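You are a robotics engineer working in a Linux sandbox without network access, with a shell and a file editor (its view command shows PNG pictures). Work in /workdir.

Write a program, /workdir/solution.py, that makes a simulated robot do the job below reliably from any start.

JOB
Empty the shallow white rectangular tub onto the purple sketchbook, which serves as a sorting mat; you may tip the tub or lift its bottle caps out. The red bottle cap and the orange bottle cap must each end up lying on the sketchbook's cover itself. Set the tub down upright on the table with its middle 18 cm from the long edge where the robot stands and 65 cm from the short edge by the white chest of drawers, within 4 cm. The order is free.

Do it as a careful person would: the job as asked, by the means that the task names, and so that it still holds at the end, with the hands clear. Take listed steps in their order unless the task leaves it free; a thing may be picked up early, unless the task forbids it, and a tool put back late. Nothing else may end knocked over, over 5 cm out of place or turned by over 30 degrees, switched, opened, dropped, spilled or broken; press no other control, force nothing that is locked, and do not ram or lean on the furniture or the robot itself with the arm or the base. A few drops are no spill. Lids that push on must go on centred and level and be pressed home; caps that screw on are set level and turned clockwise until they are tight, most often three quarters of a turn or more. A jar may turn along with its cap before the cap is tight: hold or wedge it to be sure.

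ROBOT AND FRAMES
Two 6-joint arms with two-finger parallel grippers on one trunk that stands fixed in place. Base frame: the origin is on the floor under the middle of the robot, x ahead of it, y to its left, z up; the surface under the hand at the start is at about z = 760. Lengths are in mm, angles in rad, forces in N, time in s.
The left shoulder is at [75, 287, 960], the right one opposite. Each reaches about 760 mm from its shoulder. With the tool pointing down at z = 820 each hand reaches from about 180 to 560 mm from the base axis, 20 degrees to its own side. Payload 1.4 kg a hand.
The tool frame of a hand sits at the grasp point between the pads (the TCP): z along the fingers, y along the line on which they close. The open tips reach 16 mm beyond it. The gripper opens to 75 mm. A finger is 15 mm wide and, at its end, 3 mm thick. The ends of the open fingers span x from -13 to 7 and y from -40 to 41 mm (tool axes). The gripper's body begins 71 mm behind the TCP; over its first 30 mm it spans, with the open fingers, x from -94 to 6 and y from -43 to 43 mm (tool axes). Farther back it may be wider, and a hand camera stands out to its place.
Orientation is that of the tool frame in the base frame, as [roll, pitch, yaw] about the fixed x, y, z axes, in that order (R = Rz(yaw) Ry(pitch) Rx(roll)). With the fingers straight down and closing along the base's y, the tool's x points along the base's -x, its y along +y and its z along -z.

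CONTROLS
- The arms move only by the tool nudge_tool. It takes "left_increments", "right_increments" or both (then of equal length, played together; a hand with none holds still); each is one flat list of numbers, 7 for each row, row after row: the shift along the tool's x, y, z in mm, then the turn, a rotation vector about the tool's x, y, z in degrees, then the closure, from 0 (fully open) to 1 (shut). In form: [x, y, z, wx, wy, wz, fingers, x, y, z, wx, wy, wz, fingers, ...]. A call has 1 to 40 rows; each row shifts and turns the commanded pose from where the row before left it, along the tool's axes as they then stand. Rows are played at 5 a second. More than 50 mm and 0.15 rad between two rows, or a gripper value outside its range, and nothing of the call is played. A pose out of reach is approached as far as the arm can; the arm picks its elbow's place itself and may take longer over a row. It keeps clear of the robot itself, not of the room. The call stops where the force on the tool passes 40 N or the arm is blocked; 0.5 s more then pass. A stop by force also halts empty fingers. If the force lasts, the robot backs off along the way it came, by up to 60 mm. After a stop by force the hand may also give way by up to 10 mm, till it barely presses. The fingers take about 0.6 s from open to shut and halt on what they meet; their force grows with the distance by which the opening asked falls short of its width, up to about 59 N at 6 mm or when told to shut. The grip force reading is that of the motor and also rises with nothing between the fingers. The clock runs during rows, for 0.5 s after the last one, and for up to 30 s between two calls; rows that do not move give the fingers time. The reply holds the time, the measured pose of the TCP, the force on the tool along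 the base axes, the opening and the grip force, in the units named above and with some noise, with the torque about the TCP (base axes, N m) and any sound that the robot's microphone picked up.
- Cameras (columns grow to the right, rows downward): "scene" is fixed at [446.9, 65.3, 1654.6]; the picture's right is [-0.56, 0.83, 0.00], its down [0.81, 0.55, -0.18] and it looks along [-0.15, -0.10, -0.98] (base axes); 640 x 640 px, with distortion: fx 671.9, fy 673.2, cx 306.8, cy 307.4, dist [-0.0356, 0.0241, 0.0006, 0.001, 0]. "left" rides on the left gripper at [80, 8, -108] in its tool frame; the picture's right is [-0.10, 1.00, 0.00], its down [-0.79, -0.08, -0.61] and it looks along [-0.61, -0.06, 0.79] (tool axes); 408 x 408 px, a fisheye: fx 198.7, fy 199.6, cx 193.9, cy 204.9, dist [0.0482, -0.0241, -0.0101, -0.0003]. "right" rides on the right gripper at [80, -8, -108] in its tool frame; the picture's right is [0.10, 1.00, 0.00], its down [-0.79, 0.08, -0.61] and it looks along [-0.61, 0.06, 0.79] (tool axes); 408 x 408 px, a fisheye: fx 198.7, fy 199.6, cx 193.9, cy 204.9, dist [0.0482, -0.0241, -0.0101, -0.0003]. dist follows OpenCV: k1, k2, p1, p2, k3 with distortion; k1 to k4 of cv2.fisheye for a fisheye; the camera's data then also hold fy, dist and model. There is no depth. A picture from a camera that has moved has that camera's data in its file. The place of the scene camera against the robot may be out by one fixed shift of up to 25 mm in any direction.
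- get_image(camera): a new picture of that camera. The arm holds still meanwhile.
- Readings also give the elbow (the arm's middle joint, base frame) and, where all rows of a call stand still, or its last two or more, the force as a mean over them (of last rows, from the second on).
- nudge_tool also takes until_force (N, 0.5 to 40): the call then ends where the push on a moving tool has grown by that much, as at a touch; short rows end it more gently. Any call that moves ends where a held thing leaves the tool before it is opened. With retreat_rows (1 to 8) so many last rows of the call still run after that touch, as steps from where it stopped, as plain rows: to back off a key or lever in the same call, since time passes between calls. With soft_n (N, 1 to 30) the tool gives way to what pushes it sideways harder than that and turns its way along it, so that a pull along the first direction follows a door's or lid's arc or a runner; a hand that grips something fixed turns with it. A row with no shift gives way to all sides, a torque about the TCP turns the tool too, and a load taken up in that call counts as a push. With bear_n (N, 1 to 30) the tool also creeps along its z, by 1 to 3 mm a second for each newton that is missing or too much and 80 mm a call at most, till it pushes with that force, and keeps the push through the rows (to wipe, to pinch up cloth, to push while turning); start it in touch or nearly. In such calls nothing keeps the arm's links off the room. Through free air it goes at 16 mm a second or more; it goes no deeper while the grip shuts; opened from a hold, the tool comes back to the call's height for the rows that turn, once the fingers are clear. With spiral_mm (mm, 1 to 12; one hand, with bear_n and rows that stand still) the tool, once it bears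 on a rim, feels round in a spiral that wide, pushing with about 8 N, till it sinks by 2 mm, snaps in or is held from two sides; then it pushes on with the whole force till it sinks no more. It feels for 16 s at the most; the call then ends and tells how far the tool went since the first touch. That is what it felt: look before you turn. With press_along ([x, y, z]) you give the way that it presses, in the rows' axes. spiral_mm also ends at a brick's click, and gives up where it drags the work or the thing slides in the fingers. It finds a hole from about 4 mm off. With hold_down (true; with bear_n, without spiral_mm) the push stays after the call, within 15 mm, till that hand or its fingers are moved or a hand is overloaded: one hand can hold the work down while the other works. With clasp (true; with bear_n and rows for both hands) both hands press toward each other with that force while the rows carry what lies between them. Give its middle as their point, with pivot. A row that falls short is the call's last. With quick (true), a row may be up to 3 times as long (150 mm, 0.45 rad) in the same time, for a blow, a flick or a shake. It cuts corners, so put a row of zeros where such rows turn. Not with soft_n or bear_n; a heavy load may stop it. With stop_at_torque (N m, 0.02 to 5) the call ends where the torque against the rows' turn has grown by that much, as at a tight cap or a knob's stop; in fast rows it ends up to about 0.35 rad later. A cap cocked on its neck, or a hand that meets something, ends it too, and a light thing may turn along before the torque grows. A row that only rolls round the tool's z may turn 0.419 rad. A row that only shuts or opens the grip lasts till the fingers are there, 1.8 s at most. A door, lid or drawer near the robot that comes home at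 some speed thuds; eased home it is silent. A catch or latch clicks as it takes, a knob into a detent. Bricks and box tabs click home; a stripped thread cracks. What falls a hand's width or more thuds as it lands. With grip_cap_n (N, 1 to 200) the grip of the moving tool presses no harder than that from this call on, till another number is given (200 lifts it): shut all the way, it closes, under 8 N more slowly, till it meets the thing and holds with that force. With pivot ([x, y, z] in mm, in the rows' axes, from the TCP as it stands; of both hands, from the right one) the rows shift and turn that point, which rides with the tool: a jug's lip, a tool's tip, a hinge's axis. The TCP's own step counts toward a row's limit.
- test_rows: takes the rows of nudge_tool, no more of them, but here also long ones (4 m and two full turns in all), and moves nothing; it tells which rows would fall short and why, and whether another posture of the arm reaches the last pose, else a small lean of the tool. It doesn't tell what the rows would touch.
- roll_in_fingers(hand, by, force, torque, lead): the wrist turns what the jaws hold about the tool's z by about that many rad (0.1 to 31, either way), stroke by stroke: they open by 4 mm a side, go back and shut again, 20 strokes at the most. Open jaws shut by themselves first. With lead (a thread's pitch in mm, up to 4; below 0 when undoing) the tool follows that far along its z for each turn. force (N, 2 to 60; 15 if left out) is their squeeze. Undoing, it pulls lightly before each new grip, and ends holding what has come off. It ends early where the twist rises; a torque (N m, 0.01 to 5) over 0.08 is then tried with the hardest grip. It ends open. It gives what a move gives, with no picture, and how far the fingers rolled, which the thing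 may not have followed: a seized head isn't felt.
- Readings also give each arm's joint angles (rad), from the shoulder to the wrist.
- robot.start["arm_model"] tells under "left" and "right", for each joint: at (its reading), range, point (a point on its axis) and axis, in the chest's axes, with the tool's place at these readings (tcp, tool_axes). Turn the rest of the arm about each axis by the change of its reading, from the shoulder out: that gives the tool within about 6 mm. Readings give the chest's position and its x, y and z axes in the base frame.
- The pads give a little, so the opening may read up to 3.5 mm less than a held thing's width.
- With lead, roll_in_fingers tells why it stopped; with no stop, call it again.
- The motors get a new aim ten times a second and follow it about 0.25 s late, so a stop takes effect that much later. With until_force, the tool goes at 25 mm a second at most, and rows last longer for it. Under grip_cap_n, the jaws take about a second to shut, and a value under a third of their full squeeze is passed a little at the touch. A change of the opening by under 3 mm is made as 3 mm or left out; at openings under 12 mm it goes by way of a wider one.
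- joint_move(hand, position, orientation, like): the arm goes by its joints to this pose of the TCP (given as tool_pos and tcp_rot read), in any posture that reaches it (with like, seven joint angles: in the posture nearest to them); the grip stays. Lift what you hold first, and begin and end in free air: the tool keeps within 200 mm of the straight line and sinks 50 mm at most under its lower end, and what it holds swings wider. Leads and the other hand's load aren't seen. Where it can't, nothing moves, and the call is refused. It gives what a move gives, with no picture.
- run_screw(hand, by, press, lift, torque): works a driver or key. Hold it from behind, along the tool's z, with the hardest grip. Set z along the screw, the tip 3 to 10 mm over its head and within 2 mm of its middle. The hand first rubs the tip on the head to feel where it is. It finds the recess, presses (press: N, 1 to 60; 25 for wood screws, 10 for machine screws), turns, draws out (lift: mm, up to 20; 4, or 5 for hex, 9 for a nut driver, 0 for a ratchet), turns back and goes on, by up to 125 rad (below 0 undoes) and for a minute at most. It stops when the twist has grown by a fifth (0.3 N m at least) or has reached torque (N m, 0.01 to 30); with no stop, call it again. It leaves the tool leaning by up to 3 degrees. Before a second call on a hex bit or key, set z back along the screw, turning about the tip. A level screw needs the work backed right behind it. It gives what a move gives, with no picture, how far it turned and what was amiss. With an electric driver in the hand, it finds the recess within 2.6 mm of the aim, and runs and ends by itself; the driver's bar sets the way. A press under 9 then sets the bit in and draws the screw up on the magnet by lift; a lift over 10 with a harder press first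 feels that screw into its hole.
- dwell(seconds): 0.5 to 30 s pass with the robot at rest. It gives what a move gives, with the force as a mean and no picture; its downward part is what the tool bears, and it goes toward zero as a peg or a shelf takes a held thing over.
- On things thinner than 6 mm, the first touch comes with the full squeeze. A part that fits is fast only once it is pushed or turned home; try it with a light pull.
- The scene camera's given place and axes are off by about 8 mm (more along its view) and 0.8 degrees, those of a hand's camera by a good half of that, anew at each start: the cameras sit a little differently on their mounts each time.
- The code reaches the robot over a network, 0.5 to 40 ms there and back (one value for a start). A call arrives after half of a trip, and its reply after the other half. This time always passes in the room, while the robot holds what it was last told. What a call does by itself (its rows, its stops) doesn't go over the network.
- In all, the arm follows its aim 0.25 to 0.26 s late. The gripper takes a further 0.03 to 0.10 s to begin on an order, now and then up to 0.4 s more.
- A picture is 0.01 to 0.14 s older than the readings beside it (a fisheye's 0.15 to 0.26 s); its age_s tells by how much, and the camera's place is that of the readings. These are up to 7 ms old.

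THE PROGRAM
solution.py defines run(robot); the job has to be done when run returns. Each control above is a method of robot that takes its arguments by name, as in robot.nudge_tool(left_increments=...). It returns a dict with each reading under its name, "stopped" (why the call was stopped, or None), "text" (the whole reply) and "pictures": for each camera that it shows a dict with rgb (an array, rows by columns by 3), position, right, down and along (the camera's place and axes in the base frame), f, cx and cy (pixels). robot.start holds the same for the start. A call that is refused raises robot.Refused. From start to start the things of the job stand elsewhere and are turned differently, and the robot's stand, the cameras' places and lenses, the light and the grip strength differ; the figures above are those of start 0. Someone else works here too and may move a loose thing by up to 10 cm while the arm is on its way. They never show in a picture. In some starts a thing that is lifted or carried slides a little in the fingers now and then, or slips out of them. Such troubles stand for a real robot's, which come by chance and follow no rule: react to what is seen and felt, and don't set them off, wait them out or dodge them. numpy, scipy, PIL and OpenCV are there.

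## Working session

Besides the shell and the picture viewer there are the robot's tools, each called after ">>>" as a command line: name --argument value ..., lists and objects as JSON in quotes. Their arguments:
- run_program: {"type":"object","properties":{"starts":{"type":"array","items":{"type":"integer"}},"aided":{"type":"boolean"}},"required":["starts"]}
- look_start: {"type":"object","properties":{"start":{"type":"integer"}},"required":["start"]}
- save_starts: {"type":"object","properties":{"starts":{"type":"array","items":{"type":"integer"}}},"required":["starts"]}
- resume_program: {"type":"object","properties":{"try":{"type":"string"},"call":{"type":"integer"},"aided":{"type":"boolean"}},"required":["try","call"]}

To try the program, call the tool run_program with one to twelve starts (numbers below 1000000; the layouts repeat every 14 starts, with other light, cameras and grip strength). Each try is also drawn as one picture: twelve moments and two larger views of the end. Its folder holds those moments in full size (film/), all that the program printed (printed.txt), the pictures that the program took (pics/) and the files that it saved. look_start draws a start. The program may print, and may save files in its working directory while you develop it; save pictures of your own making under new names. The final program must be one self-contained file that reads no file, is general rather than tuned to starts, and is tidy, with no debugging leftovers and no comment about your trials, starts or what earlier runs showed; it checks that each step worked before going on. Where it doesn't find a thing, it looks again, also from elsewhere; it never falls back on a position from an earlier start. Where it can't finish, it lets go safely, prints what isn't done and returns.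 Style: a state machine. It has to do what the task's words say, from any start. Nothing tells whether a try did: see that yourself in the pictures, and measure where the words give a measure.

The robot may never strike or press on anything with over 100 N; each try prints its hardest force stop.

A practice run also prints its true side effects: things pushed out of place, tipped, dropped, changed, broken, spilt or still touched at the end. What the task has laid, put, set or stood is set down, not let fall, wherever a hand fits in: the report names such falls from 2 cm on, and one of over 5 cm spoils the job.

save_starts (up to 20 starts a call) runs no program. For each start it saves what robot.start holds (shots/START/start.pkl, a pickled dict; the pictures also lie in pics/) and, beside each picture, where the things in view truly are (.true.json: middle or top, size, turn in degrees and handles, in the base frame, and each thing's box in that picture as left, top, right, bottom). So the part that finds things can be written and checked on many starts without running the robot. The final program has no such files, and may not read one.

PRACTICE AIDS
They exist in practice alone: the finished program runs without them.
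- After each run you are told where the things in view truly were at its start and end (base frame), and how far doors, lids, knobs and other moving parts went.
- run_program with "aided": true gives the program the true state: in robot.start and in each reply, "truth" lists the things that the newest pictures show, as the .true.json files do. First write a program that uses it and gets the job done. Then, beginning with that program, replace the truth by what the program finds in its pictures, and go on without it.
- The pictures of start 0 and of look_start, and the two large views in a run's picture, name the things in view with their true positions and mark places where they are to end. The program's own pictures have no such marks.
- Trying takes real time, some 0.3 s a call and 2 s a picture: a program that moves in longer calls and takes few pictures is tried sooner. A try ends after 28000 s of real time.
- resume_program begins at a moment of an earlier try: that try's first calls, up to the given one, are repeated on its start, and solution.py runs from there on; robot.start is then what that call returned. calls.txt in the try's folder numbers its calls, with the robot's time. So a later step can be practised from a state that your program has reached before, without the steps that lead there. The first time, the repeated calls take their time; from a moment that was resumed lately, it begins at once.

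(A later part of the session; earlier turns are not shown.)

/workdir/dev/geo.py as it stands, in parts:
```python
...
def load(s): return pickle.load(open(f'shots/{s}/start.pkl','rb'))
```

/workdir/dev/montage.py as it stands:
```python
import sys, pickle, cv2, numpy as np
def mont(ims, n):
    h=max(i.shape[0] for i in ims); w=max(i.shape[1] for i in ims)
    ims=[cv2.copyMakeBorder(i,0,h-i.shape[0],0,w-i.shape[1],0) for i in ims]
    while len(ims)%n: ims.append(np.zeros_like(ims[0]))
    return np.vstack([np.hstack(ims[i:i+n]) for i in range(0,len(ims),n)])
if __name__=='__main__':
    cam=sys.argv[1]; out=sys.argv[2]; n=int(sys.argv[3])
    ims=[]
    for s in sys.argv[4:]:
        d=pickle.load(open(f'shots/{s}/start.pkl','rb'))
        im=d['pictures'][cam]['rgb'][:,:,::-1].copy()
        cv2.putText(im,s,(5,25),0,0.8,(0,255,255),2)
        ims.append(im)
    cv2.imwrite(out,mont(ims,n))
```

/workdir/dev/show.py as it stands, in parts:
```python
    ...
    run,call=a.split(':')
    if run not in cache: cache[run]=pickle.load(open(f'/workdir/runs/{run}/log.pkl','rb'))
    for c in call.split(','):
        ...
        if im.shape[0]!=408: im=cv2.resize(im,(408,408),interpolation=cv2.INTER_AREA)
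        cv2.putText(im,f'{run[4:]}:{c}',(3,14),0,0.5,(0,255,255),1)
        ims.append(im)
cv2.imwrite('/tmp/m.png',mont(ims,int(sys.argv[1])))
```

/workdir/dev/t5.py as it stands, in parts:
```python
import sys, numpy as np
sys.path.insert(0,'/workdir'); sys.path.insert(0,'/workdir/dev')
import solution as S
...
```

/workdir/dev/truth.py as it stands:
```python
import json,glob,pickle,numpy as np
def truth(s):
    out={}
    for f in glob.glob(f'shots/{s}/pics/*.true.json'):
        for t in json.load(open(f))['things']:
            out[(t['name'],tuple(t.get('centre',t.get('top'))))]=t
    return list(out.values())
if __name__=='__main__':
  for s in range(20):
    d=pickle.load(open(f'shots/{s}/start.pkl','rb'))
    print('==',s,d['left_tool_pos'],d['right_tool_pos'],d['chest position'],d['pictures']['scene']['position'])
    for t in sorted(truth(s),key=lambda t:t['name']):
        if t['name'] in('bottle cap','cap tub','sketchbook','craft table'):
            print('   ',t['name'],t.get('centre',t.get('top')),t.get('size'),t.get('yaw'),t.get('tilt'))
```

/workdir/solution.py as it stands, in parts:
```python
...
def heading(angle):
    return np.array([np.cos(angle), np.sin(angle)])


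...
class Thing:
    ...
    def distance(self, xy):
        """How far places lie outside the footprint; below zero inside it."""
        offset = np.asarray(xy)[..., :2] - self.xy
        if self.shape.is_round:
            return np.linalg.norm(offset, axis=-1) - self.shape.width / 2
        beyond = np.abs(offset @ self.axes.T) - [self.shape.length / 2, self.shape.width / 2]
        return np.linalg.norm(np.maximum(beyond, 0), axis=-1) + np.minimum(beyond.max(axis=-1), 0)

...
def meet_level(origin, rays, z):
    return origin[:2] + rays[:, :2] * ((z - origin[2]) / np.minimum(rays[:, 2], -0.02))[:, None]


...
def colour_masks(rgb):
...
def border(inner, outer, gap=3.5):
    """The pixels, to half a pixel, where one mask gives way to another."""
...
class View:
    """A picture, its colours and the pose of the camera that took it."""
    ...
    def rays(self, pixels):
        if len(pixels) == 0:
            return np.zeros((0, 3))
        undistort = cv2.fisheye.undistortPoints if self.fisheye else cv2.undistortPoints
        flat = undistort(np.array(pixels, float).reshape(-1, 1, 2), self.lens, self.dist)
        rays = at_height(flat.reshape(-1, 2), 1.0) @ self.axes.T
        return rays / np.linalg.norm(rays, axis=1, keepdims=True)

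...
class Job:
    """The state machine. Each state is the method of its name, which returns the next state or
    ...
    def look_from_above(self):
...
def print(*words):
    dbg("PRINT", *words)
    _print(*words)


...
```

>>> run_program --starts '[3,4,6,7,9,10,11,12,13,14,15,16]'

```text
start 3: the program ran to its end; ended at 141 s after 119 calls; force stops 0; side effects: none; picture: runs/008_start3/film.png
truly, at the start (base frame, mm): bottle cap middle [370.0, 160.0, 768.0], turned -90.0 degrees; sketchbook middle [582.0, 176.0, 766.0], turned -1.0 degrees; bottle cap middle [380.0, 100.0, 770.0], turned -90.0 degrees; cap tub middle [380.0, 130.0, 775.0], turned -90.0 degrees; craft table top [630.0, -200.0, 760.0], turned -90.0 degrees; bottle cap middle [570.0, 0.0, 766.0], turned -90.0 degrees; violet paint jar middle [605.0, -217.0, 779.0], turned -98.0 degrees; grass painting middle [611.0, -201.0, 760.0], its own corners [[537.0, -97.0, 760.0], [540.0, -308.0, 760.0], [688.0, -305.0, 760.0], [687.0, -95.0, 760.0]], 100% lying open; wide flat paintbrush middle [563.0, -321.0, 794.0], turned 66.0 degrees; paint jar lid middle [640.0, 15.0, 765.0], turned -70.0 degrees; mixing cup middle [583.0, -287.0, 775.0], turned -90.0 degrees; postcard-size canvas board middle [565.0, 425.0, 762.0], turned -95.0 degrees; paint jar lid middle [715.0, -15.0, 794.0], turned -80.0 degrees; white paint jar middle [715.0, -15.0, 779.0], turned -80.0 degrees
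truly, at the end (base frame, mm): bottle cap middle [563.0, 144.0, 779.0], turned -107.0 degrees; sketchbook middle [582.0, 176.0, 766.0], turned -1.0 degrees; bottle cap middle [569.0, 213.0, 781.0], turned -40.0 degrees; cap tub middle [411.0, -92.0, 775.0], turned -90.0 degrees; craft table top [630.0, -200.0, 760.0], turned -90.0 degrees; wide flat paintbrush middle [563.0, -321.0, 794.0], turned 66.0 degrees; postcard-size canvas board middle [565.0, 425.0, 762.0], turned -95.0 degrees; mixing cup middle [583.0, -287.0, 775.0], turned -90.0 degrees; violet paint jar middle [605.0, -217.0, 779.0], turned -98.0 degrees; grass painting middle [611.0, -201.0, 760.0], its own corners [[537.0, -97.0, 760.0], [540.0, -308.0, 760.0], [688.0, -305.0, 760.0], [687.0, -95.0, 760.0]], 100% lying open; spare mixing cup middle [610.0, -505.0, 775.0], turned -50.0 degrees
truly, parts that move: pen drawer slides from 0 (shut) to 320 (open) mm: 0 at the start, 0 to 0 on the way, 0 at the end; desk fan speed dial turns from 0 (shut) to 120 (open) degrees: 0 at the start, 0 to 0 on the way, 0 at the end; desk fan vanes turns from 0 (shut) to 180 (open) degrees: 0 at the start, 0 to 0 on the way, 0 at the end
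the tub's place is at [405. -97.]
done: both caps lie on the sketchbook, the tub stands 5 mm from its place

start 4: the program ran to its end; ended at 131 s after 110 calls; force stops 0; side effects: none; picture: runs/008_start4/film.png
truly, at the start (base frame, mm): bottle cap middle [370.0, 160.0, 768.0], turned -90.0 degrees; sketchbook middle [573.0, 190.0, 766.0], turned 1.0 degrees; bottle cap middle [380.0, 100.0, 770.0], turned -90.0 degrees; cap tub middle [380.0, 130.0, 775.0], turned -90.0 degrees; craft table top [630.0, -200.0, 760.0], turned -90.0 degrees; bottle cap middle [570.0, 0.0, 766.0], turned -90.0 degrees; postcard-size canvas board middle [565.0, 425.0, 762.0], turned -95.0 degrees; violet paint jar middle [605.0, -217.0, 779.0], turned -98.0 degrees; grass painting middle [611.0, -201.0, 760.0], its own corners [[537.0, -97.0, 760.0], [540.0, -308.0, 760.0], [688.0, -305.0, 760.0], [687.0, -95.0, 760.0]], 100% lying open; paint jar lid middle [640.0, 15.0, 765.0], turned -70.0 degrees; wide flat paintbrush middle [563.0, -321.0, 794.0], turned 66.0 degrees; mixing cup middle [583.0, -287.0, 775.0], turned -90.0 degrees
truly, at the end (base frame, mm): bottle cap middle [547.0, 244.0, 779.0], turned -67.0 degrees; sketchbook middle [573.0, 190.0, 766.0], turned 1.0 degrees; bottle cap middle [556.0, 179.0, 781.0], turned -95.0 degrees; cap tub middle [410.0, -103.0, 775.0], turned -90.0 degrees; craft table top [630.0, -200.0, 760.0], turned -90.0 degrees; wide flat paintbrush middle [563.0, -321.0, 794.0], turned 66.0 degrees; postcard-size canvas board middle [565.0, 425.0, 762.0], turned -95.0 degrees; mixing cup middle [583.0, -287.0, 775.0], turned -90.0 degrees; violet paint jar middle [605.0, -217.0, 779.0], turned -98.0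 degrees; grass painting middle [611.0, -201.0, 760.0], its own corners [[537.0, -97.0, 760.0], [540.0, -308.0, 760.0], [688.0, -305.0, 760.0], [687.0, -95.0, 760.0]], 100% lying open; spare mixing cup middle [610.0, -505.0, 775.0], turned -50.0 degrees
truly, parts that move: desk fan speed dial turns from 0 (shut) to 120 (open) degrees: 0 at the start, 0 to 0 on the way, 0 at the end; desk fan vanes turns from 0 (shut) to 180 (open) degrees: 0 at the start, 0 to 0 on the way, 0 at the end
the tub's place is at [ 407. -102.]
done: both caps lie on the sketchbook, the tub stands 5 mm from its place

start 6: the program ran to its end; ended at 141 s after 115 calls; force stops 0; side effects: none; picture: runs/008_start6/film.png
truly, at the start (base frame, mm): bottle cap middle [370.0, 110.0, 768.0], turned -90.0 degrees; sketchbook middle [570.0, 121.0, 766.0], turned 92.0 degrees; bottle cap middle [380.0, 50.0, 770.0], turned -90.0 degrees; cap tub middle [380.0, 80.0, 775.0], turned -90.0 degrees; craft table top [630.0, -250.0, 760.0], turned -90.0 degrees; bottle cap middle [570.0, -50.0, 766.0], turned -90.0 degrees; postcard-size canvas board middle [565.0, 375.0, 762.0], turned -95.0 degrees; paint jar lid middle [640.0, -35.0, 765.0], turned -70.0 degrees; violet paint jar middle [605.0, -267.0, 779.0], turned -98.0 degrees; grass painting middle [611.0, -250.0, 760.0], its own corners [[537.0, -147.0, 760.0], [540.0, -358.0, 760.0], [688.0, -354.0, 760.0], [687.0, -145.0, 760.0]], 100% lying open; mixing cup middle [583.0, -337.0, 775.0], turned -90.0 degrees; wide flat paintbrush middle [563.0, -371.0, 794.0], turned 66.0 degrees; paint jar lid middle [715.0, -65.0, 794.0], turned -80.0 degrees; white paint jar middle [715.0, -65.0, 779.0], turned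 -80.0 degrees; sketch pen middle [670.0, 396.0, 765.0], turned 5.0 degrees
truly, at the end (base frame, mm): bottle cap middle [504.0, 141.0, 779.0], turned -60.0 degrees; sketchbook middle [570.0, 121.0, 766.0], turned 92.0 degrees; bottle cap middle [582.0, 153.0, 781.0], turned -57.0 degrees; cap tub middle [413.0, -134.0, 775.0], turned -90.0 degrees; craft table top [630.0, -250.0, 760.0], turned -90.0 degrees; wide flat paintbrush middle [563.0, -371.0, 794.0], turned 66.0 degrees; postcard-size canvas board middle [565.0, 375.0, 762.0], turned -95.0 degrees; mixing cup middle [583.0, -337.0, 775.0], turned -90.0 degrees; violet paint jar middle [605.0, -267.0, 779.0], turned -98.0 degrees; grass painting middle [611.0, -250.0, 760.0], its own corners [[537.0, -147.0, 760.0], [540.0, -358.0, 760.0], [688.0, -354.0, 760.0], [687.0, -145.0, 760.0]], 100% lying open; spare mixing cup middle [610.0, -555.0, 775.0], turned -50.0 degrees; sketch pen middle [670.0, 396.0, 765.0], turned 5.0 degrees
truly, parts that move: pen drawer slides from 0 (shut) to 320 (open) mm: 0 at the start, 0 to 0 on the way, 0 at the end; desk fan speed dial turns from 0 (shut) to 120 (open) degrees: 0 at the start, 0 to 0 on the way, 0 at the end
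the tub's place is at [ 402. -150.]
APPROACH_TUB: the tub isn't under the hand
done: both caps lie on the sketchbook, the tub stands 7 mm from its place

start 7: the program ran to its end; ended at 136 s after 107 calls; force stops 0; side effects: none; picture: runs/008_start7/film.png
truly, at the start (base frame, mm): bottle cap middle [420.0, 160.0, 768.0], turned -90.0 degrees; sketchbook middle [614.0, 174.0, 766.0], turned -176.0 degrees; bottle cap middle [430.0, 100.0, 770.0], turned -90.0 degrees; cap tub middle [430.0, 130.0, 775.0], turned -90.0 degrees; craft table top [680.0, -200.0, 760.0], turned -90.0 degrees; pen drawer middle [504.0, 180.0, 656.0], slid to 0.0 (shut 0.0, open 320.0); postcard-size canvas board middle [615.0, 425.0, 762.0], turned -95.0 degrees; bottle cap middle [620.0, 0.0, 766.0], turned -90.0 degrees; pen cap middle [725.0, 393.0, 766.0], turned 5.0 degrees; sketch pen middle [720.0, 446.0, 765.0], turned 5.0 degrees
truly, at the end (base frame, mm): bottle cap middle [580.0, 211.0, 779.0], turned -99.0 degrees; sketchbook middle [614.0, 174.0, 766.0], turned -176.0 degrees; bottle cap middle [592.0, 134.0, 781.0], turned -59.0 degrees; cap tub middle [461.0, -94.0, 775.0], turned -89.0 degrees; craft table top [680.0, -200.0, 760.0], turned -90.0 degrees; wide flat paintbrush middle [613.0, -321.0, 794.0], turned 66.0 degrees; postcard-size canvas board middle [615.0, 425.0, 762.0], turned -95.0 degrees; pen drawer middle [504.0, 180.0, 656.0], slid to 0.0 (shut 0.0, open 320.0); mixing cup middle [633.0, -287.0, 775.0], turned -90.0 degrees; violet paint jar middle [655.0, -217.0, 779.0], turned -98.0 degrees; spare paint drawer middle [504.0, -580.0, 656.0], slid to 0.0 (shut 0.0, open 320.0)
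truly, parts that move: pen drawer slides from 0 (shut) to 320 (open) mm: 0 at the start, 0 to 0 on the way, 0 at the end; spare paint drawer slides from 0 (shut) to 320 (open) mm: 0 at the start, 0 to 0 on the way, 0 at the end; desk fan speed dial turns from 0 (shut) to 120 (open) degrees: 0 at the start, 0 to 0 on the way, 0 at the end; desk fan vanes turns from 0 (shut) to 180 (open) degrees: 0 at the start, 0 to 0 on the way, 0 at the end
the tub's place is at [457. -97.]
done: both caps lie on the sketchbook, the tub stands 2 mm from its place

start 9: the program ran to its end; ended at 133 s after 108 calls; force stops 0; side effects: none; picture: runs/008_start9/film.png
truly, at the start (base frame, mm): bottle cap middle [420.0, 110.0, 768.0], turned -90.0 degrees; sketchbook middle [603.0, 95.0, 766.0], turned -89.0 degrees; bottle cap middle [430.0, 50.0, 770.0], turned -90.0 degrees; cap tub middle [430.0, 80.0, 775.0], turned -90.0 degrees; craft table top [680.0, -250.0, 760.0], turned -90.0 degrees; postcard-size canvas board middle [615.0, 375.0, 762.0], turned -95.0 degrees; bottle cap middle [620.0, -50.0, 766.0], turned -90.0 degrees
truly, at the end (base frame, mm): bottle cap middle [553.0, 112.0, 779.0], turned -82.0 degrees; sketchbook middle [603.0, 95.0, 766.0], turned -89.0 degrees; bottle cap middle [550.0, 49.0, 781.0], turned -56.0 degrees; cap tub middle [463.0, -156.0, 775.0], turned -90.0 degrees; craft table top [680.0, -250.0, 760.0], turned -90.0 degrees; wide flat paintbrush middle [613.0, -371.0, 794.0], turned 66.0 degrees; postcard-size canvas board middle [615.0, 375.0, 762.0], turned -95.0 degrees; mixing cup middle [633.0, -337.0, 775.0], turned -90.0 degrees; pen drawer middle [504.0, 130.0, 656.0], slid to 0.0 (shut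 0.0, open 320.0); violet paint jar middle [655.0, -267.0, 779.0], turned -98.0 degrees
truly, parts that move: spare paint drawer slides from 0 (shut) to 320 (open) mm: 0 at the start, 0 to 0 on the way, 0 at the end; pen drawer slides from 0 (shut) to 320 (open) mm: 0 at the start, 0 to 0 on the way, 0 at the end; desk fan speed dial turns from 0 (shut) to 120 (open) degrees: 0 at the start, 0 to 0 on the way, 0 at the end
the tub's place is at [ 459. -157.]
done: both caps lie on the sketchbook, the tub stands 7 mm from its place

start 10: the program ran to its end; ended at 133 s after 112 calls; force stops 0; side effects: none; picture: runs/008_start10/film.png
truly, at the start (base frame, mm): bottle cap middle [320.0, 110.0, 768.0], turned -90.0 degrees; sketchbook middle [526.0, 121.0, 766.0], turned 3.0 degrees; bottle cap middle [330.0, 50.0, 770.0], turned -90.0 degrees; cap tub middle [330.0, 80.0, 775.0], turned -90.0 degrees; craft table top [580.0, -250.0, 760.0], turned -90.0 degrees; bottle cap middle [520.0, -50.0, 766.0], turned -90.0 degrees; postcard-size canvas board middle [515.0, 375.0, 762.0], turned -95.0 degrees; paint jar lid middle [590.0, -35.0, 765.0], turned -70.0 degrees; pen cap middle [625.0, 343.0, 766.0], turned 5.0 degrees; sketch pen middle [620.0, 396.0, 765.0], turned 5.0 degrees; violet paint jar middle [555.0, -267.0, 779.0], turned -98.0 degrees; grass painting middle [561.0, -251.0, 760.0], its own corners [[487.0, -147.0, 760.0], [490.0, -358.0, 760.0], [638.0, -355.0, 760.0], [637.0, -145.0, 760.0]], 100% lying open; paint jar lid middle [665.0, -65.0, 794.0], turned -80.0 degrees; white paint jar middle [665.0, -65.0, 779.0], turned -80.0 degrees; mixing cup middle [533.0, -337.0, 775.0], turned -90.0 degrees; wide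 flat paintbrush middle [513.0, -371.0, 794.0], turned 66.0 degrees
truly, at the end (base frame, mm): bottle cap middle [510.0, 159.0, 779.0], turned -67.0 degrees; sketchbook middle [526.0, 121.0, 766.0], turned 3.0 degrees; bottle cap middle [509.0, 81.0, 781.0], turned -55.0 degrees; cap tub middle [358.0, -155.0, 775.0], turned -90.0 degrees; craft table top [580.0, -250.0, 760.0], turned -90.0 degrees; wide flat paintbrush middle [513.0, -371.0, 794.0], turned 66.0 degrees; postcard-size canvas board middle [515.0, 375.0, 762.0], turned -95.0 degrees; mixing cup middle [533.0, -337.0, 775.0], turned -90.0 degrees; violet paint jar middle [555.0, -267.0, 779.0], turned -98.0 degrees; grass painting middle [561.0, -251.0, 760.0], its own corners [[487.0, -147.0, 760.0], [490.0, -358.0, 760.0], [638.0, -355.0, 760.0], [637.0, -145.0, 760.0]], 100% lying open; pen cap middle [625.0, 343.0, 766.0], turned 5.0 degrees; sketch pen middle [620.0, 396.0, 765.0], turned 5.0 degrees; spare mixing cup middle [560.0, -555.0, 775.0], turned -50.0 degrees; bottle cap middle [520.0, -50.0, 766.0], turned -90.0 degrees
truly, parts that move: desk fan speed dial turns from 0 (shut) to 120 (open) degrees: 0 at the start, 0 to 0 on the way, 0 at the end
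the tub's place is at [ 355. -148.]
done: both caps lie on the sketchbook, the tub stands 3 mm from its place

start 11: the program ran to its end; ended at 147 s after 123 calls; force stops 0; side effects: none; picture: runs/008_start11/film.png
truly, at the start (base frame, mm): bottle cap middle [370.0, 110.0, 768.0], turned -90.0 degrees; sketchbook middle [577.0, 123.0, 766.0], turned 165.0 degrees; bottle cap middle [380.0, 50.0, 770.0], turned -90.0 degrees; cap tub middle [380.0, 80.0, 775.0], turned -90.0 degrees; craft table top [630.0, -250.0, 760.0], turned -90.0 degrees; postcard-size canvas board middle [565.0, 375.0, 762.0], turned -95.0 degrees; bottle cap middle [570.0, -50.0, 766.0], turned -90.0 degrees; paint jar lid middle [640.0, -35.0, 765.0], turned -70.0 degrees; pen cap middle [675.0, 343.0, 766.0], turned 5.0 degrees; violet paint jar middle [605.0, -267.0, 779.0], turned -98.0 degrees
truly, at the end (base frame, mm): bottle cap middle [558.0, 175.0, 779.0], turned -103.0 degrees; sketchbook middle [577.0, 123.0, 766.0], turned 165.0 degrees; bottle cap middle [542.0, 96.0, 781.0], turned -53.0 degrees; cap tub middle [412.0, -145.0, 775.0], turned -89.0 degrees; craft table top [630.0, -250.0, 760.0], turned -90.0 degrees; wide flat paintbrush middle [563.0, -371.0, 794.0], turned 66.0 degrees; postcard-size canvas board middle [565.0, 375.0, 762.0], turned -95.0 degrees; mixing cup middle [583.0, -337.0, 775.0], turned -90.0 degrees; violet paint jar middle [605.0, -267.0, 779.0], turned -98.0 degrees; grass painting middle [611.0, -251.0, 760.0], its own corners [[537.0, -147.0, 760.0], [540.0, -358.0, 760.0], [688.0, -355.0, 760.0], [687.0, -145.0, 760.0]], 100% lying open; spare mixing cup middle [610.0, -555.0, 775.0], turned -50.0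 degrees
truly, parts that move: pen drawer slides from 0 (shut) to 320 (open) mm: 0 at the start, 0 to 0 on the way, 0 at the end; desk fan speed dial turns from 0 (shut) to 120 (open) degrees: 0 at the start, 0 to 0 on the way, 0 at the end
the tub's place is at [ 403. -151.]
done: both caps lie on the sketchbook, the tub stands 2 mm from its place

start 12: the program ran to its end; ended at 168 s after 122 calls; force stops 0; side effects: none; picture: runs/008_start12/film.png
truly, at the start (base frame, mm): bottle cap middle [370.0, 60.0, 768.0], turned -90.0 degrees; sketchbook middle [597.0, 101.0, 766.0], turned 1.0 degrees; bottle cap middle [380.0, 0.0, 770.0], turned -90.0 degrees; cap tub middle [380.0, 30.0, 775.0], turned -90.0 degrees; craft table top [630.0, -300.0, 760.0], turned -90.0 degrees; bottle cap middle [570.0, -100.0, 766.0], turned -90.0 degrees; postcard-size canvas board middle [565.0, 325.0, 762.0], turned -95.0 degrees; paint jar lid middle [640.0, -85.0, 765.0], turned -70.0 degrees; violet paint jar middle [605.0, -317.0, 779.0], turned -98.0 degrees; grass painting middle [611.0, -301.0, 760.0], its own corners [[537.0, -197.0, 760.0], [540.0, -408.0, 760.0], [688.0, -405.0, 760.0], [687.0, -195.0, 760.0]], 100% lying open; wide flat paintbrush middle [563.0, -421.0, 794.0], turned 66.0 degrees; mixing cup middle [583.0, -387.0, 775.0], turned -90.0 degrees; paint jar lid middle [715.0, -115.0, 794.0], turned -80.0 degrees
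truly, at the end (base frame, mm): bottle cap middle [568.0, 148.0, 779.0], turned -65.0 degrees; sketchbook middle [597.0, 101.0, 766.0], turned 1.0 degrees; bottle cap middle [403.0, -248.0, 770.0], turned -91.0 degrees; cap tub middle [406.0, -217.0, 775.0], turned -91.0 degrees; craft table top [630.0, -300.0, 760.0], turned -90.0 degrees; postcard-size canvas board middle [565.0, 325.0, 762.0], turned -95.0 degrees; wide flat paintbrush middle [563.0, -421.0, 794.0], turned 66.0 degrees; mixing cup middle [583.0, -387.0, 775.0], turned -90.0 degrees; violet paint jar middle [605.0, -317.0, 779.0], turned -98.0 degrees; grass painting middle [611.0, -301.0, 760.0], its own corners [[537.0, -197.0, 760.0], [540.0, -408.0, 760.0], [688.0, -405.0, 760.0], [687.0, -195.0, 760.0]], 100% lying open; bottle cap middle [570.0, -100.0, 766.0], turned -90.0 degrees; sketch pen middle [670.0, 346.0, 765.0], turned 5.0 degrees
truly, parts that move: pen drawer slides from 0 (shut) to 320 (open) mm: 0 at the start, 0 to 0 on the way, 0 at the end; desk fan speed dial turns from 0 (shut) to 120 (open) degrees: 0 at the start, 0 to 0 on the way, 0 at the end; desk fan vanes turns from 0 (shut) to 180 (open) degrees: 0 at the start, 0 to 0 on the way, 0 at the end
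the tub's place is at [ 405. -207.]
APPROACH_CAP: the orange cap isn't under the hand
APPROACH_CAP: the orange cap isn't under the hand
APPROACH_CAP: the orange cap isn't under the hand
APPROACH_CAP: the orange cap isn't under the hand
APPROACH_CAP: the orange cap isn't under the hand
APPROACH_CAP: the orange cap isn't under the hand
NOT DONE: the orange cap isn't seen lying on the sketchbook

start 13: the program ran to its end; ended at 135 s after 113 calls; force stops 0; side effects: none; picture: runs/008_start13/film.png
truly, at the start (base frame, mm): bottle cap middle [370.0, 110.0, 768.0], turned -90.0 degrees; sketchbook middle [584.0, 117.0, 766.0], turned -179.0 degrees; bottle cap middle [380.0, 50.0, 770.0], turned -90.0 degrees; cap tub middle [380.0, 80.0, 775.0], turned -90.0 degrees; craft table top [630.0, -250.0, 760.0], turned -90.0 degrees; bottle cap middle [570.0, -50.0, 766.0], turned -90.0 degrees; paint jar lid middle [640.0, -35.0, 765.0], turned -70.0 degrees; violet paint jar middle [605.0, -267.0, 779.0], turned -98.0 degrees; grass painting middle [611.0, -250.0, 760.0], its own corners [[537.0, -147.0, 760.0], [540.0, -358.0, 760.0], [688.0, -354.0, 760.0], [687.0, -145.0, 760.0]], 100% lying open; postcard-size canvas board middle [565.0, 375.0, 762.0], turned -95.0 degrees; mixing cup middle [583.0, -337.0, 775.0], turned -90.0 degrees; wide flat paintbrush middle [563.0, -371.0, 794.0], turned 66.0 degrees; paint jar lid middle [715.0, -65.0, 794.0], turned -80.0 degrees; white paint jar middle [715.0, -65.0, 779.0], turned -80.0 degrees
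truly, at the end (base frame, mm): bottle cap middle [554.0, 170.0, 779.0], turned -64.0 degrees; sketchbook middle [584.0, 117.0, 766.0], turned -179.0 degrees; bottle cap middle [555.0, 89.0, 781.0], turned -66.0 degrees; cap tub middle [411.0, -134.0, 775.0], turned -90.0 degrees; craft table top [630.0, -250.0, 760.0], turned -90.0 degrees; wide flat paintbrush middle [563.0, -371.0, 794.0], turned 66.0 degrees; postcard-size canvas board middle [565.0, 375.0, 762.0], turned -95.0 degrees; mixing cup middle [583.0, -337.0, 775.0], turned -90.0 degrees; violet paint jar middle [605.0, -267.0, 779.0], turned -98.0 degrees; grass painting middle [611.0, -250.0, 760.0], its own corners [[537.0, -147.0, 760.0], [540.0, -358.0, 760.0], [688.0, -354.0, 760.0], [687.0, -145.0, 760.0]], 100% lying open; spare mixing cup middle [610.0, -555.0, 775.0], turned -50.0 degrees
truly, parts that move: pen drawer slides from 0 (shut) to 320 (open) mm: 0 at the start, 0 to 0 on the way, 0 at the end; desk fan speed dial turns from 0 (shut) to 120 (open) degrees: 0 at the start, 0 to 0 on the way, 0 at the end
the tub's place is at [ 409. -139.]
done: both caps lie on the sketchbook, the tub stands 10 mm from its place

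start 14: the program ran to its end; ended at 132 s after 113 calls; force stops 0; side effects: none; picture: runs/008_start14/film.png
truly, at the start (base frame, mm): bottle cap middle [370.0, 60.0, 768.0], turned -90.0 degrees; sketchbook middle [581.0, 72.0, 766.0], turned 171.0 degrees; bottle cap middle [380.0, 0.0, 770.0], turned -90.0 degrees; cap tub middle [380.0, 30.0, 775.0], turned -90.0 degrees; craft table top [630.0, -300.0, 760.0], turned -90.0 degrees; bottle cap middle [570.0, -100.0, 766.0], turned -90.0 degrees; postcard-size canvas board middle [565.0, 325.0, 762.0], turned -95.0 degrees; violet paint jar middle [605.0, -317.0, 779.0], turned -98.0 degrees; grass painting middle [611.0, -301.0, 760.0], its own corners [[537.0, -197.0, 760.0], [540.0, -408.0, 760.0], [688.0, -405.0, 760.0], [687.0, -195.0, 760.0]], 100% lying open; paint jar lid middle [640.0, -85.0, 765.0], turned -70.0 degrees; wide flat paintbrush middle [563.0, -421.0, 794.0], turned 66.0 degrees; mixing cup middle [583.0, -387.0, 775.0], turned -90.0 degrees
truly, at the end (base frame, mm): bottle cap middle [557.0, 119.0, 779.0], turned -62.0 degrees; sketchbook middle [581.0, 72.0, 766.0], turned 172.0 degrees; bottle cap middle [550.0, 39.0, 781.0], turned -70.0 degrees; cap tub middle [417.0, -203.0, 775.0], turned -91.0 degrees; craft table top [630.0, -300.0, 760.0], turned -90.0 degrees; wide flat paintbrush middle [563.0, -421.0, 794.0], turned 66.0 degrees; postcard-size canvas board middle [565.0, 325.0, 762.0], turned -95.0 degrees; mixing cup middle [583.0, -387.0, 775.0], turned -90.0 degrees; violet paint jar middle [605.0, -317.0, 779.0], turned -98.0 degrees; grass painting middle [611.0, -301.0, 760.0], its own corners [[537.0, -197.0, 760.0], [540.0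, -408.0, 760.0], [688.0, -405.0, 760.0], [687.0, -195.0, 760.0]], 100% lying open; bottle cap middle [570.0, -100.0, 766.0], turned -90.0 degrees; sketch pen middle [670.0, 346.0, 765.0], turned 5.0 degrees
truly, parts that move: pen drawer slides from 0 (shut) to 320 (open) mm: 0 at the start, 0 to 0 on the way, 0 at the end; desk fan speed dial turns from 0 (shut) to 120 (open) degrees: 0 at the start, 0 to 0 on the way, 0 at the end; desk fan vanes turns from 0 (shut) to 180 (open) degrees: 0 at the start, 0 to 0 on the way, 0 at the end
the tub's place is at [ 406. -201.]
done: both caps lie on the sketchbook, the tub stands 9 mm from its place

start 15: the program ran to its end; ended at 131 s after 109 calls; force stops 0; side effects: none; picture: runs/008_start15/film.png
truly, at the start (base frame, mm): bottle cap middle [320.0, 60.0, 768.0], turned -90.0 degrees; sketchbook middle [546.0, 107.0, 766.0], turned -178.0 degrees; bottle cap middle [330.0, 0.0, 770.0], turned -90.0 degrees; cap tub middle [330.0, 30.0, 775.0], turned -90.0 degrees; craft table top [580.0, -300.0, 760.0], turned -90.0 degrees; bottle cap middle [520.0, -100.0, 766.0], turned -90.0 degrees; paint jar lid middle [590.0, -85.0, 765.0], turned -70.0 degrees; postcard-size canvas board middle [515.0, 325.0, 762.0], turned -95.0 degrees; violet paint jar middle [555.0, -317.0, 779.0], turned -98.0 degrees; grass painting middle [561.0, -301.0, 760.0], its own corners [[487.0, -197.0, 760.0], [490.0, -408.0, 760.0], [638.0, -405.0, 760.0], [637.0, -195.0, 760.0]], 100% lying open
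truly, at the end (base frame, mm): bottle cap middle [524.0, 132.0, 779.0], turned -61.0 degrees; sketchbook middle [546.0, 107.0, 766.0], turned -178.0 degrees; bottle cap middle [520.0, 45.0, 781.0], turned -71.0 degrees; cap tub middle [358.0, -207.0, 775.0], turned -90.0 degrees; craft table top [580.0, -300.0, 760.0], turned -90.0 degrees; wide flat paintbrush middle [513.0, -421.0, 794.0], turned 66.0 degrees; postcard-size canvas board middle [515.0, 325.0, 762.0], turned -95.0 degrees; mixing cup middle [533.0, -387.0, 775.0], turned -90.0 degrees; violet paint jar middle [555.0, -317.0, 779.0], turned -98.0 degrees; grass painting middle [561.0, -301.0, 760.0], its own corners [[487.0, -197.0, 760.0], [490.0, -408.0, 760.0], [638.0, -405.0, 760.0], [637.0, -195.0, 760.0]], 100% lying open; bottle cap middle [520.0, -100.0, 766.0], turned -90.0 degrees; sketch pen middle [620.0, 346.0, 765.0], turned 5.0 degrees; pen cap middle [625.0, 293.0, 766.0], turned 5.0 degrees; spare mixing cup middle [560.0, -605.0, 775.0], turned -50.0 degrees
truly, parts that move: desk fan speed dial turns from 0 (shut) to 120 (open) degrees: 0 at the start, 0 to 0 on the way, 0 at the end
the tub's place is at [ 357. -197.]
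done: both caps lie on the sketchbook, the tub stands 2 mm from its place

start 16: the program ran to its end; ended at 125 s after 103 calls; force stops 0; side effects: none; picture: runs/008_start16/film.png
truly, at the start (base frame, mm): bottle cap middle [320.0, 160.0, 768.0], turned -90.0 degrees; sketchbook middle [523.0, 185.0, 766.0], turned 164.0 degrees; bottle cap middle [330.0, 100.0, 770.0], turned -90.0 degrees; cap tub middle [330.0, 130.0, 775.0], turned -90.0 degrees; craft table top [580.0, -200.0, 760.0], turned -90.0 degrees; bottle cap middle [520.0, 0.0, 766.0], turned -90.0 degrees; postcard-size canvas board middle [515.0, 425.0, 762.0], turned -95.0 degrees; paint jar lid middle [590.0, 15.0, 765.0], turned -70.0 degrees; violet paint jar middle [555.0, -217.0, 779.0], turned -98.0 degrees; grass painting middle [561.0, -201.0, 760.0], its own corners [[487.0, -97.0, 760.0], [490.0, -308.0, 760.0], [638.0, -305.0, 760.0], [637.0, -95.0, 760.0]], 100% lying open; wide flat paintbrush middle [513.0, -321.0, 794.0], turned 66.0 degrees; mixing cup middle [533.0, -287.0, 775.0], turned -90.0 degrees; paint jar lid middle [665.0, -15.0, 794.0], turned -80.0 degrees; white paint jar middle [665.0, -15.0, 779.0], turned -80.0 degrees
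truly, at the end (base frame, mm): bottle cap middle [495.0, 176.0, 779.0], turned -65.0 degrees; sketchbook middle [523.0, 185.0, 766.0], turned 164.0 degrees; bottle cap middle [512.0, 242.0, 781.0], turned -34.0 degrees; cap tub middle [360.0, -98.0, 775.0], turned -90.0 degrees; craft table top [580.0, -200.0, 760.0], turned -90.0 degrees; wide flat paintbrush middle [513.0, -321.0, 794.0], turned 66.0 degrees; postcard-size canvas board middle [515.0, 425.0, 762.0], turned -95.0 degrees; mixing cup middle [533.0, -287.0, 775.0], turned -90.0 degrees; violet paint jar middle [555.0, -217.0, 779.0], turned -98.0 degrees; grass painting middle [561.0, -201.0, 760.0], its own corners [[487.0, -97.0, 760.0], [490.0, -308.0, 760.0], [638.0, -305.0, 760.0], [637.0, -95.0, 760.0]], 100% lying open; spare mixing cup middle [560.0, -505.0, 775.0], turned -50.0 degrees; pen cap middle [625.0, 393.0, 766.0], turned 5.0 degrees; sketch pen middle [620.0, 446.0, 765.0], turned 5.0 degrees; round paintbrush middle [572.0, -600.0, 771.0], turned 0.0 degrees
truly, parts that move: desk fan speed dial turns from 0 (shut) to 120 (open) degrees: 0 at the start, 0 to 0 on the way, 0 at the end; desk fan vanes turns from 0 (shut) to 180 (open) degrees: 0 at the start, 0 to 0 on the way, 0 at the end
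the tub's place is at [ 354. -105.]
done: both caps lie on the sketchbook, the tub stands 10 mm from its place
```

```bash
cd /workdir && grep -E "hold|measured|PRINT" runs/008_start12/dbg.txt | cut -c1-230 | sed -n 1,16p; grep -E "hold|measured|PRINT" runs/008_start6/dbg.txt | cut -c1-230 | tail -n 12; grep -h -E "touch|pinch|held|set " runs/008_start{3,4,6,7}/dbg.txt
```

```text
 16   11.7 PRINT the tub's place is at [ 405. -207.]
 25   20.6    measured None [('red cap', [368.4, 63.4], 0, 760.0), ('orange cap', [379.4, 2.3], 0, 760.0)]  
 25   20.6    measured None [('tub', [378.4, 32.6], 90, 760.0), ('sketchbook', [603.6, 106.1], 92, 760.0), ('red cap', [368.7, 63.0], 0, 762.0), ('orange cap', [379.7, 2.1], 0, 762.0)]  
 25   20.6    hold left [369.  63.] -40 15 48
 28   27.5    measured left [('tub', [378.0, 37.5], 90, 760.0), ('sketchbook', [576.8, 106.2], 91, 760.0), ('red cap', [366.2, 68.8], 0, 762.0), ('orange cap', [376.1, 9.9], 0, 762.0)] [-0.5 -3.8 -0. ] 4.6
 43   44.7    measured left [('sketchbook', [606.8, 107.2], 92, 760.0)] [ 1.3 -5.7 -0.1] 5.8
 45   45.9    measured left [('sketchbook', [589.4, 111.7], 92, 760.0)] [ 0.6 -9.3  0. ] 24.7
 58   61.8    measured None [('tub', [382.8, 44.6], 90, 760.0), ('sketchbook', [599.5, 112.5], 91, 760.0), ('red cap', [568.5, 159.8], 0, 773.0), ('orange cap', [382.6, 11.7], 0, 762.0)]  
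 58   61.8    hold left [383.  12.] -70 22 55
 61   68.8    measured left [('tub', [410.4, 65.2], -1, 760.0)] [  0.3 -16.1   0.1] 20.2
 61   68.8 PRINT APPROACH_CAP: the orange cap isn't under the hand
 68   77.5    measured None [('tub', [410.7, 65.8], 90, 760.0), ('sketchbook', [630.9, 131.7], 92, 760.0), ('red cap', [596.1, 180.5], 0, 773.0), ('orange cap', [410.3, 32.4], 0, 762.0)]  
 68   77.5    hold left [410.  32.] -70 22 55
 70   84.2    measured left [('tub', [411.2, 57.2], -1, 760.0)] [  0.5 -21.4   0.2] 33.4
 70   84.2 PRINT APPROACH_CAP: the orange cap isn't under the hand
 72   88.0    measured None [('tub', [411.2, 57.0], 90, 760.0), ('sketchbook', [631.4, 123.3], 91, 760.0), ('red cap', [596.6, 171.9], 0, 773.0), ('orange cap', [410.8, 23.8], 0, 762.0)]  
 53   57.4    hold left [381.  52.] -50 15 49
 55   62.6    measured left [('tub', [380.9, 80.1], 89, 760.0), ('sketchbook', [562.2, 125.0], 1, 760.0), ('red cap', [504.3, 139.2], 0, 773.0), ('orange cap', [379.0, 52.1], 0, 762.0)] [-2.9 -1.   0. ] 1.3
 70   80.2    measured left [('sketchbook', [567.7, 119.6], 2, 760.0), ('red cap', [501.7, 139.2], 0, 773.0)] [-5.3 -2.6  0. ] 13.1
 81   93.9    measured None [('tub', [376.3, 75.9], 90, 760.0), ('sketchbook', [576.4, 127.1], 2, 760.0), ('red cap', [508.2, 145.3], 0, 773.0), ('orange cap', [587.7, 158.6], 0, 773.0)]  
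 81   93.9    hold right [325.  76.] 90 15 34.0
 84  100.0 PRINT APPROACH_TUB: the tub isn't under the hand
 86  104.3    measured None [('tub', [376.3, 76.0], 90, 760.0), ('sketchbook', [576.8, 129.8], 2, 760.0), ('red cap', [508.1, 145.4], 0, 773.0), ('orange cap', [587.9, 158.6], 0, 773.0)]  
 86  104.3    hold right [325.  76.] 90 15 34.0
 88  109.1    measured right [('tub', [369.5, 67.4], 86, 760.0), ('sketchbook', [544.7, 83.4], -10, 760.0), ('red cap', [476.6, 109.4], 0, 773.0)] [11.1 -1.2  0. ] -7.8
113  136.5    measured right [('tub', [405.9, -136.9], 86, 760.0)] [ 9.7 -3.2  0.4] -6.7
115  140.6    measured None [('tub', [408.6, -146.4], 90, 760.0), ('sketchbook', [569.6, 120.4], 2, 760.0), ('red cap', [501.4, 136.9], 0, 773.0), ('orange cap', [580.8, 150.0], 0, 773.0)]  
115  140.6 PRINT done: both caps lie on the sketchbook, the tub stands 7 mm from its place
 38   41.8 touch -1.0 offset [ 1.7  0.  -0.5]
 46   53.7 laid red cap [561. 143. 782.] touch 3.3 margin 48.0
 70   80.5 touch -1.0 offset [ 2.9 -0.2 -0.8]
 76   85.4 touch -1.2 offset [ 1.5  0.4 -0.4]
 84   98.0 laid orange cap [566. 213. 784.] touch 5.3 margin 52.0
100  119.3 pinch 1.2 10.7 [368. 119.] 0.92 0.13 -1.4
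104  122.7 held [0.94 0.15] [0.92 0.13] 16.3
106  124.8 held [0.78 0.03] [0.92 0.13] 12.2
113  133.0 set -6.4
 36   36.7 touch 0.0 offset [ 2.2 -0.3 -0.6]
 44   49.0 laid red cap [546. 245. 785.] touch 6.8 margin 43.0
 64   71.9 touch 0.5 offset [ 2.4  0.6 -0.7]
 74   85.3 laid orange cap [554. 177. 783.] touch 4.5 margin 51.0
 92  109.7 pinch 0.8 9.4 [372. 122.] 0.82 0.0 -1.7
 96  113.0 held [0.82 0.01] [0.82 0.  ] 20.5
 98  115.3 held [0.83 0.02] [0.82 0.  ] 15.7
104  123.1 set -3.2
 36   35.1 touch -1.7 offset [ 0.6  1.8 -0.1]
 45   48.3 laid red cap [499. 144. 785.] touch 6.8 margin 36.0
 65   71.6 touch -0.5 offset [ 2.8 -0.5 -0.8]
 73   84.8 laid orange cap [581. 154. 790.] touch 11.5 margin 43.0
 96  118.8 pinch 0.8 10.9 [369.  59.] 0.82 0.02 -1.7
101  122.8 held [0.82 0.03] [0.82 0.02] 15.0
103  124.9 held [0.81 0.04] [0.82 0.02] 11.9
109  132.5 set -4.8
 35   41.4 touch 0.5 offset [ 1.   0.5 -0.3]
 43   53.8 laid red cap [578. 212. 785.] touch 5.8 margin 41.0
 62   78.0 touch 0.9 offset [ 2.5  1.1 -1.1]
 70   90.1 laid orange cap [591. 133. 785.] touch 6.0 margin 48.0
 86  112.2 pinch 1.1 10.3 [425. 115.] 0.83 0.1 -1.6
 92  117.3 held [0.82 0.04] [0.83 0.1 ] 29.8
 94  119.5 held [0.82 0.01] [0.83 0.1 ] 12.4
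101  127.9 set -6.6
```

```bash
cd /workdir && cat > dev/masks.py <<'EOF'
import sys, pickle, cv2, numpy as np
sys.path.insert(0,'/workdir/dev'); sys.path.insert(0,'/workdir')
from montage import mont
import solution as S
COL={'blue':(255,120,0),'purple':(200,0,160),'wood':(0,90,140),'pale':(230,230,230),'red':(0,0,255),'orange':(0,165,255)}
def paint(rgb):
    m=S.colour_masks(rgb); o=np.zeros_like(rgb)
    for k,c in COL.items(): o[m[k]]=c
    return o
if __name__=='__main__':
    ims=[]; cache={}
    for a in sys.argv[2:]:
        run,call=a.split(':')
        if run not in cache: cache[run]=pickle.load(open(f'/workdir/runs/{run}/log.pkl','rb'))
        for c in call.split(','):
            rgb=list(cache[run][int(c)][2]['pictures'].values())[0]['rgb']
            im=np.vstack([rgb[:300,:,::-1],paint(rgb)[:300]]) if rgb.shape[0]==408 else cv2.resize(np.vstack([rgb[...,::-1],paint(rgb)]),(408,816))
            cv2.putText(im,f'{run[4:]}:{c}',(3,14),0,0.5,(0,255,255),1)
            ims.append(im)
    cv2.imwrite('/tmp/m.png',mont(ims,int(sys.argv[1])))
EOF
python3 dev/masks.py 4 008_start12:28,43,45,61 008_start6:70,84,88,113
```

```text
(no output)
```

View /tmp/m.png

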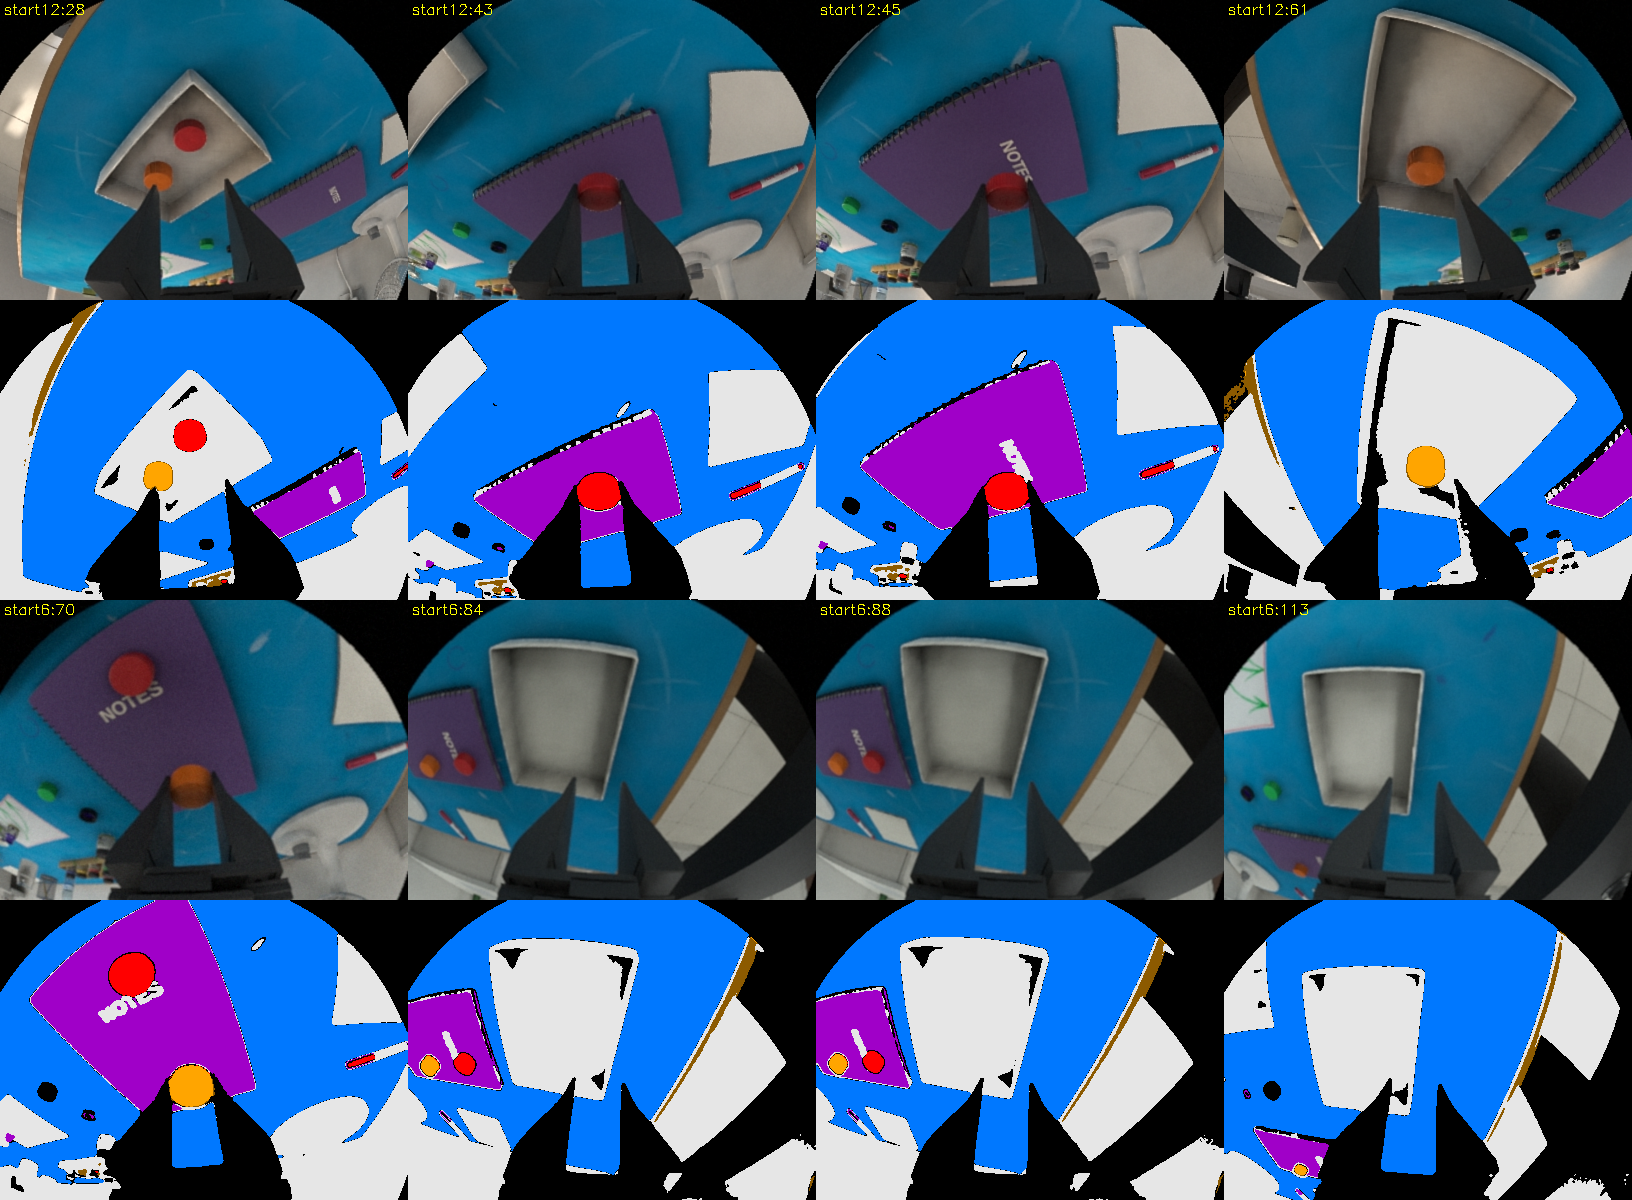

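```bash
cd /workdir && cat > dev/t6.py <<'EOF'
import sys,pickle; sys.path.insert(0,'.'); sys.path.insert(0,'dev')
import solution as S, numpy as np, cv2
from truth import truth
from montage import mont
np.set_printoptions(precision=1,suppress=True,linewidth=200)
class Fake:
    def __init__(s,d): s.start=d
    def get_image(s,camera): return s.start
res=[]
for n in range(0,42):
    d=pickle.load(open(f'shots/{n}/start.pkl','rb')); J=S.Job(Fake(d)); f=J.look_from_above()
    if S.BOOK not in f: continue
    v=S.View(d['pictures']['scene']); b=f[S.BOOK]
    tb=[t for t in truth(n) if t['name']=='sketchbook'][0]
    pts=S.meet_level(v.position,v.rays(S.border(v.masks['purple'],~v.masks['purple'])),773)
    pts=pts[np.abs(b.distance(pts))<12]
    yaw=np.radians(tb['yaw']); yaw=yaw+((b.yaw-yaw+np.pi/4)%(np.pi/2)-np.pi/4)
    loc=(pts-b.xy)@np.array([S.heading(yaw),S.heading(yaw+np.pi/2)]).T
    x,y=loc.T
    e=[np.median(x[(x<-60)&(abs(y)<80)]),np.median(x[(x>60)&(abs(y)<80)]),np.median(y[(y<-85)&(abs(x)<55)]),np.median(y[(y>85)&(abs(x)<55)])]
    res.append(e+[e[1]-e[0],e[3]-e[2]])
res=np.array(res); print(np.nanmedian(res,0),np.nanstd(res,0),len(res))
log=pickle.load(open('runs/008_start12/log.pkl','rb'))
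im=log[45][2]['pictures']['left']['rgb'][:,:,::-1]
cv2.imwrite('/tmp/m.png',cv2.resize(im[40:250,30:290],None,fx=4,fy=4,interpolation=cv2.INTER_CUBIC))
EOF
python3 dev/t6.py 2>&1 | tail -n 3
```

```text
numpy/_core/_methods.py:144: RuntimeWarning: invalid value encountered in scalar divide
  ret = ret.dtype.type(ret / rcount)
[ -75.8   76.  -105.4  105.3  150.1  211.6] [2.  2.  1.7 1.5 1.7 2.5] 42
```

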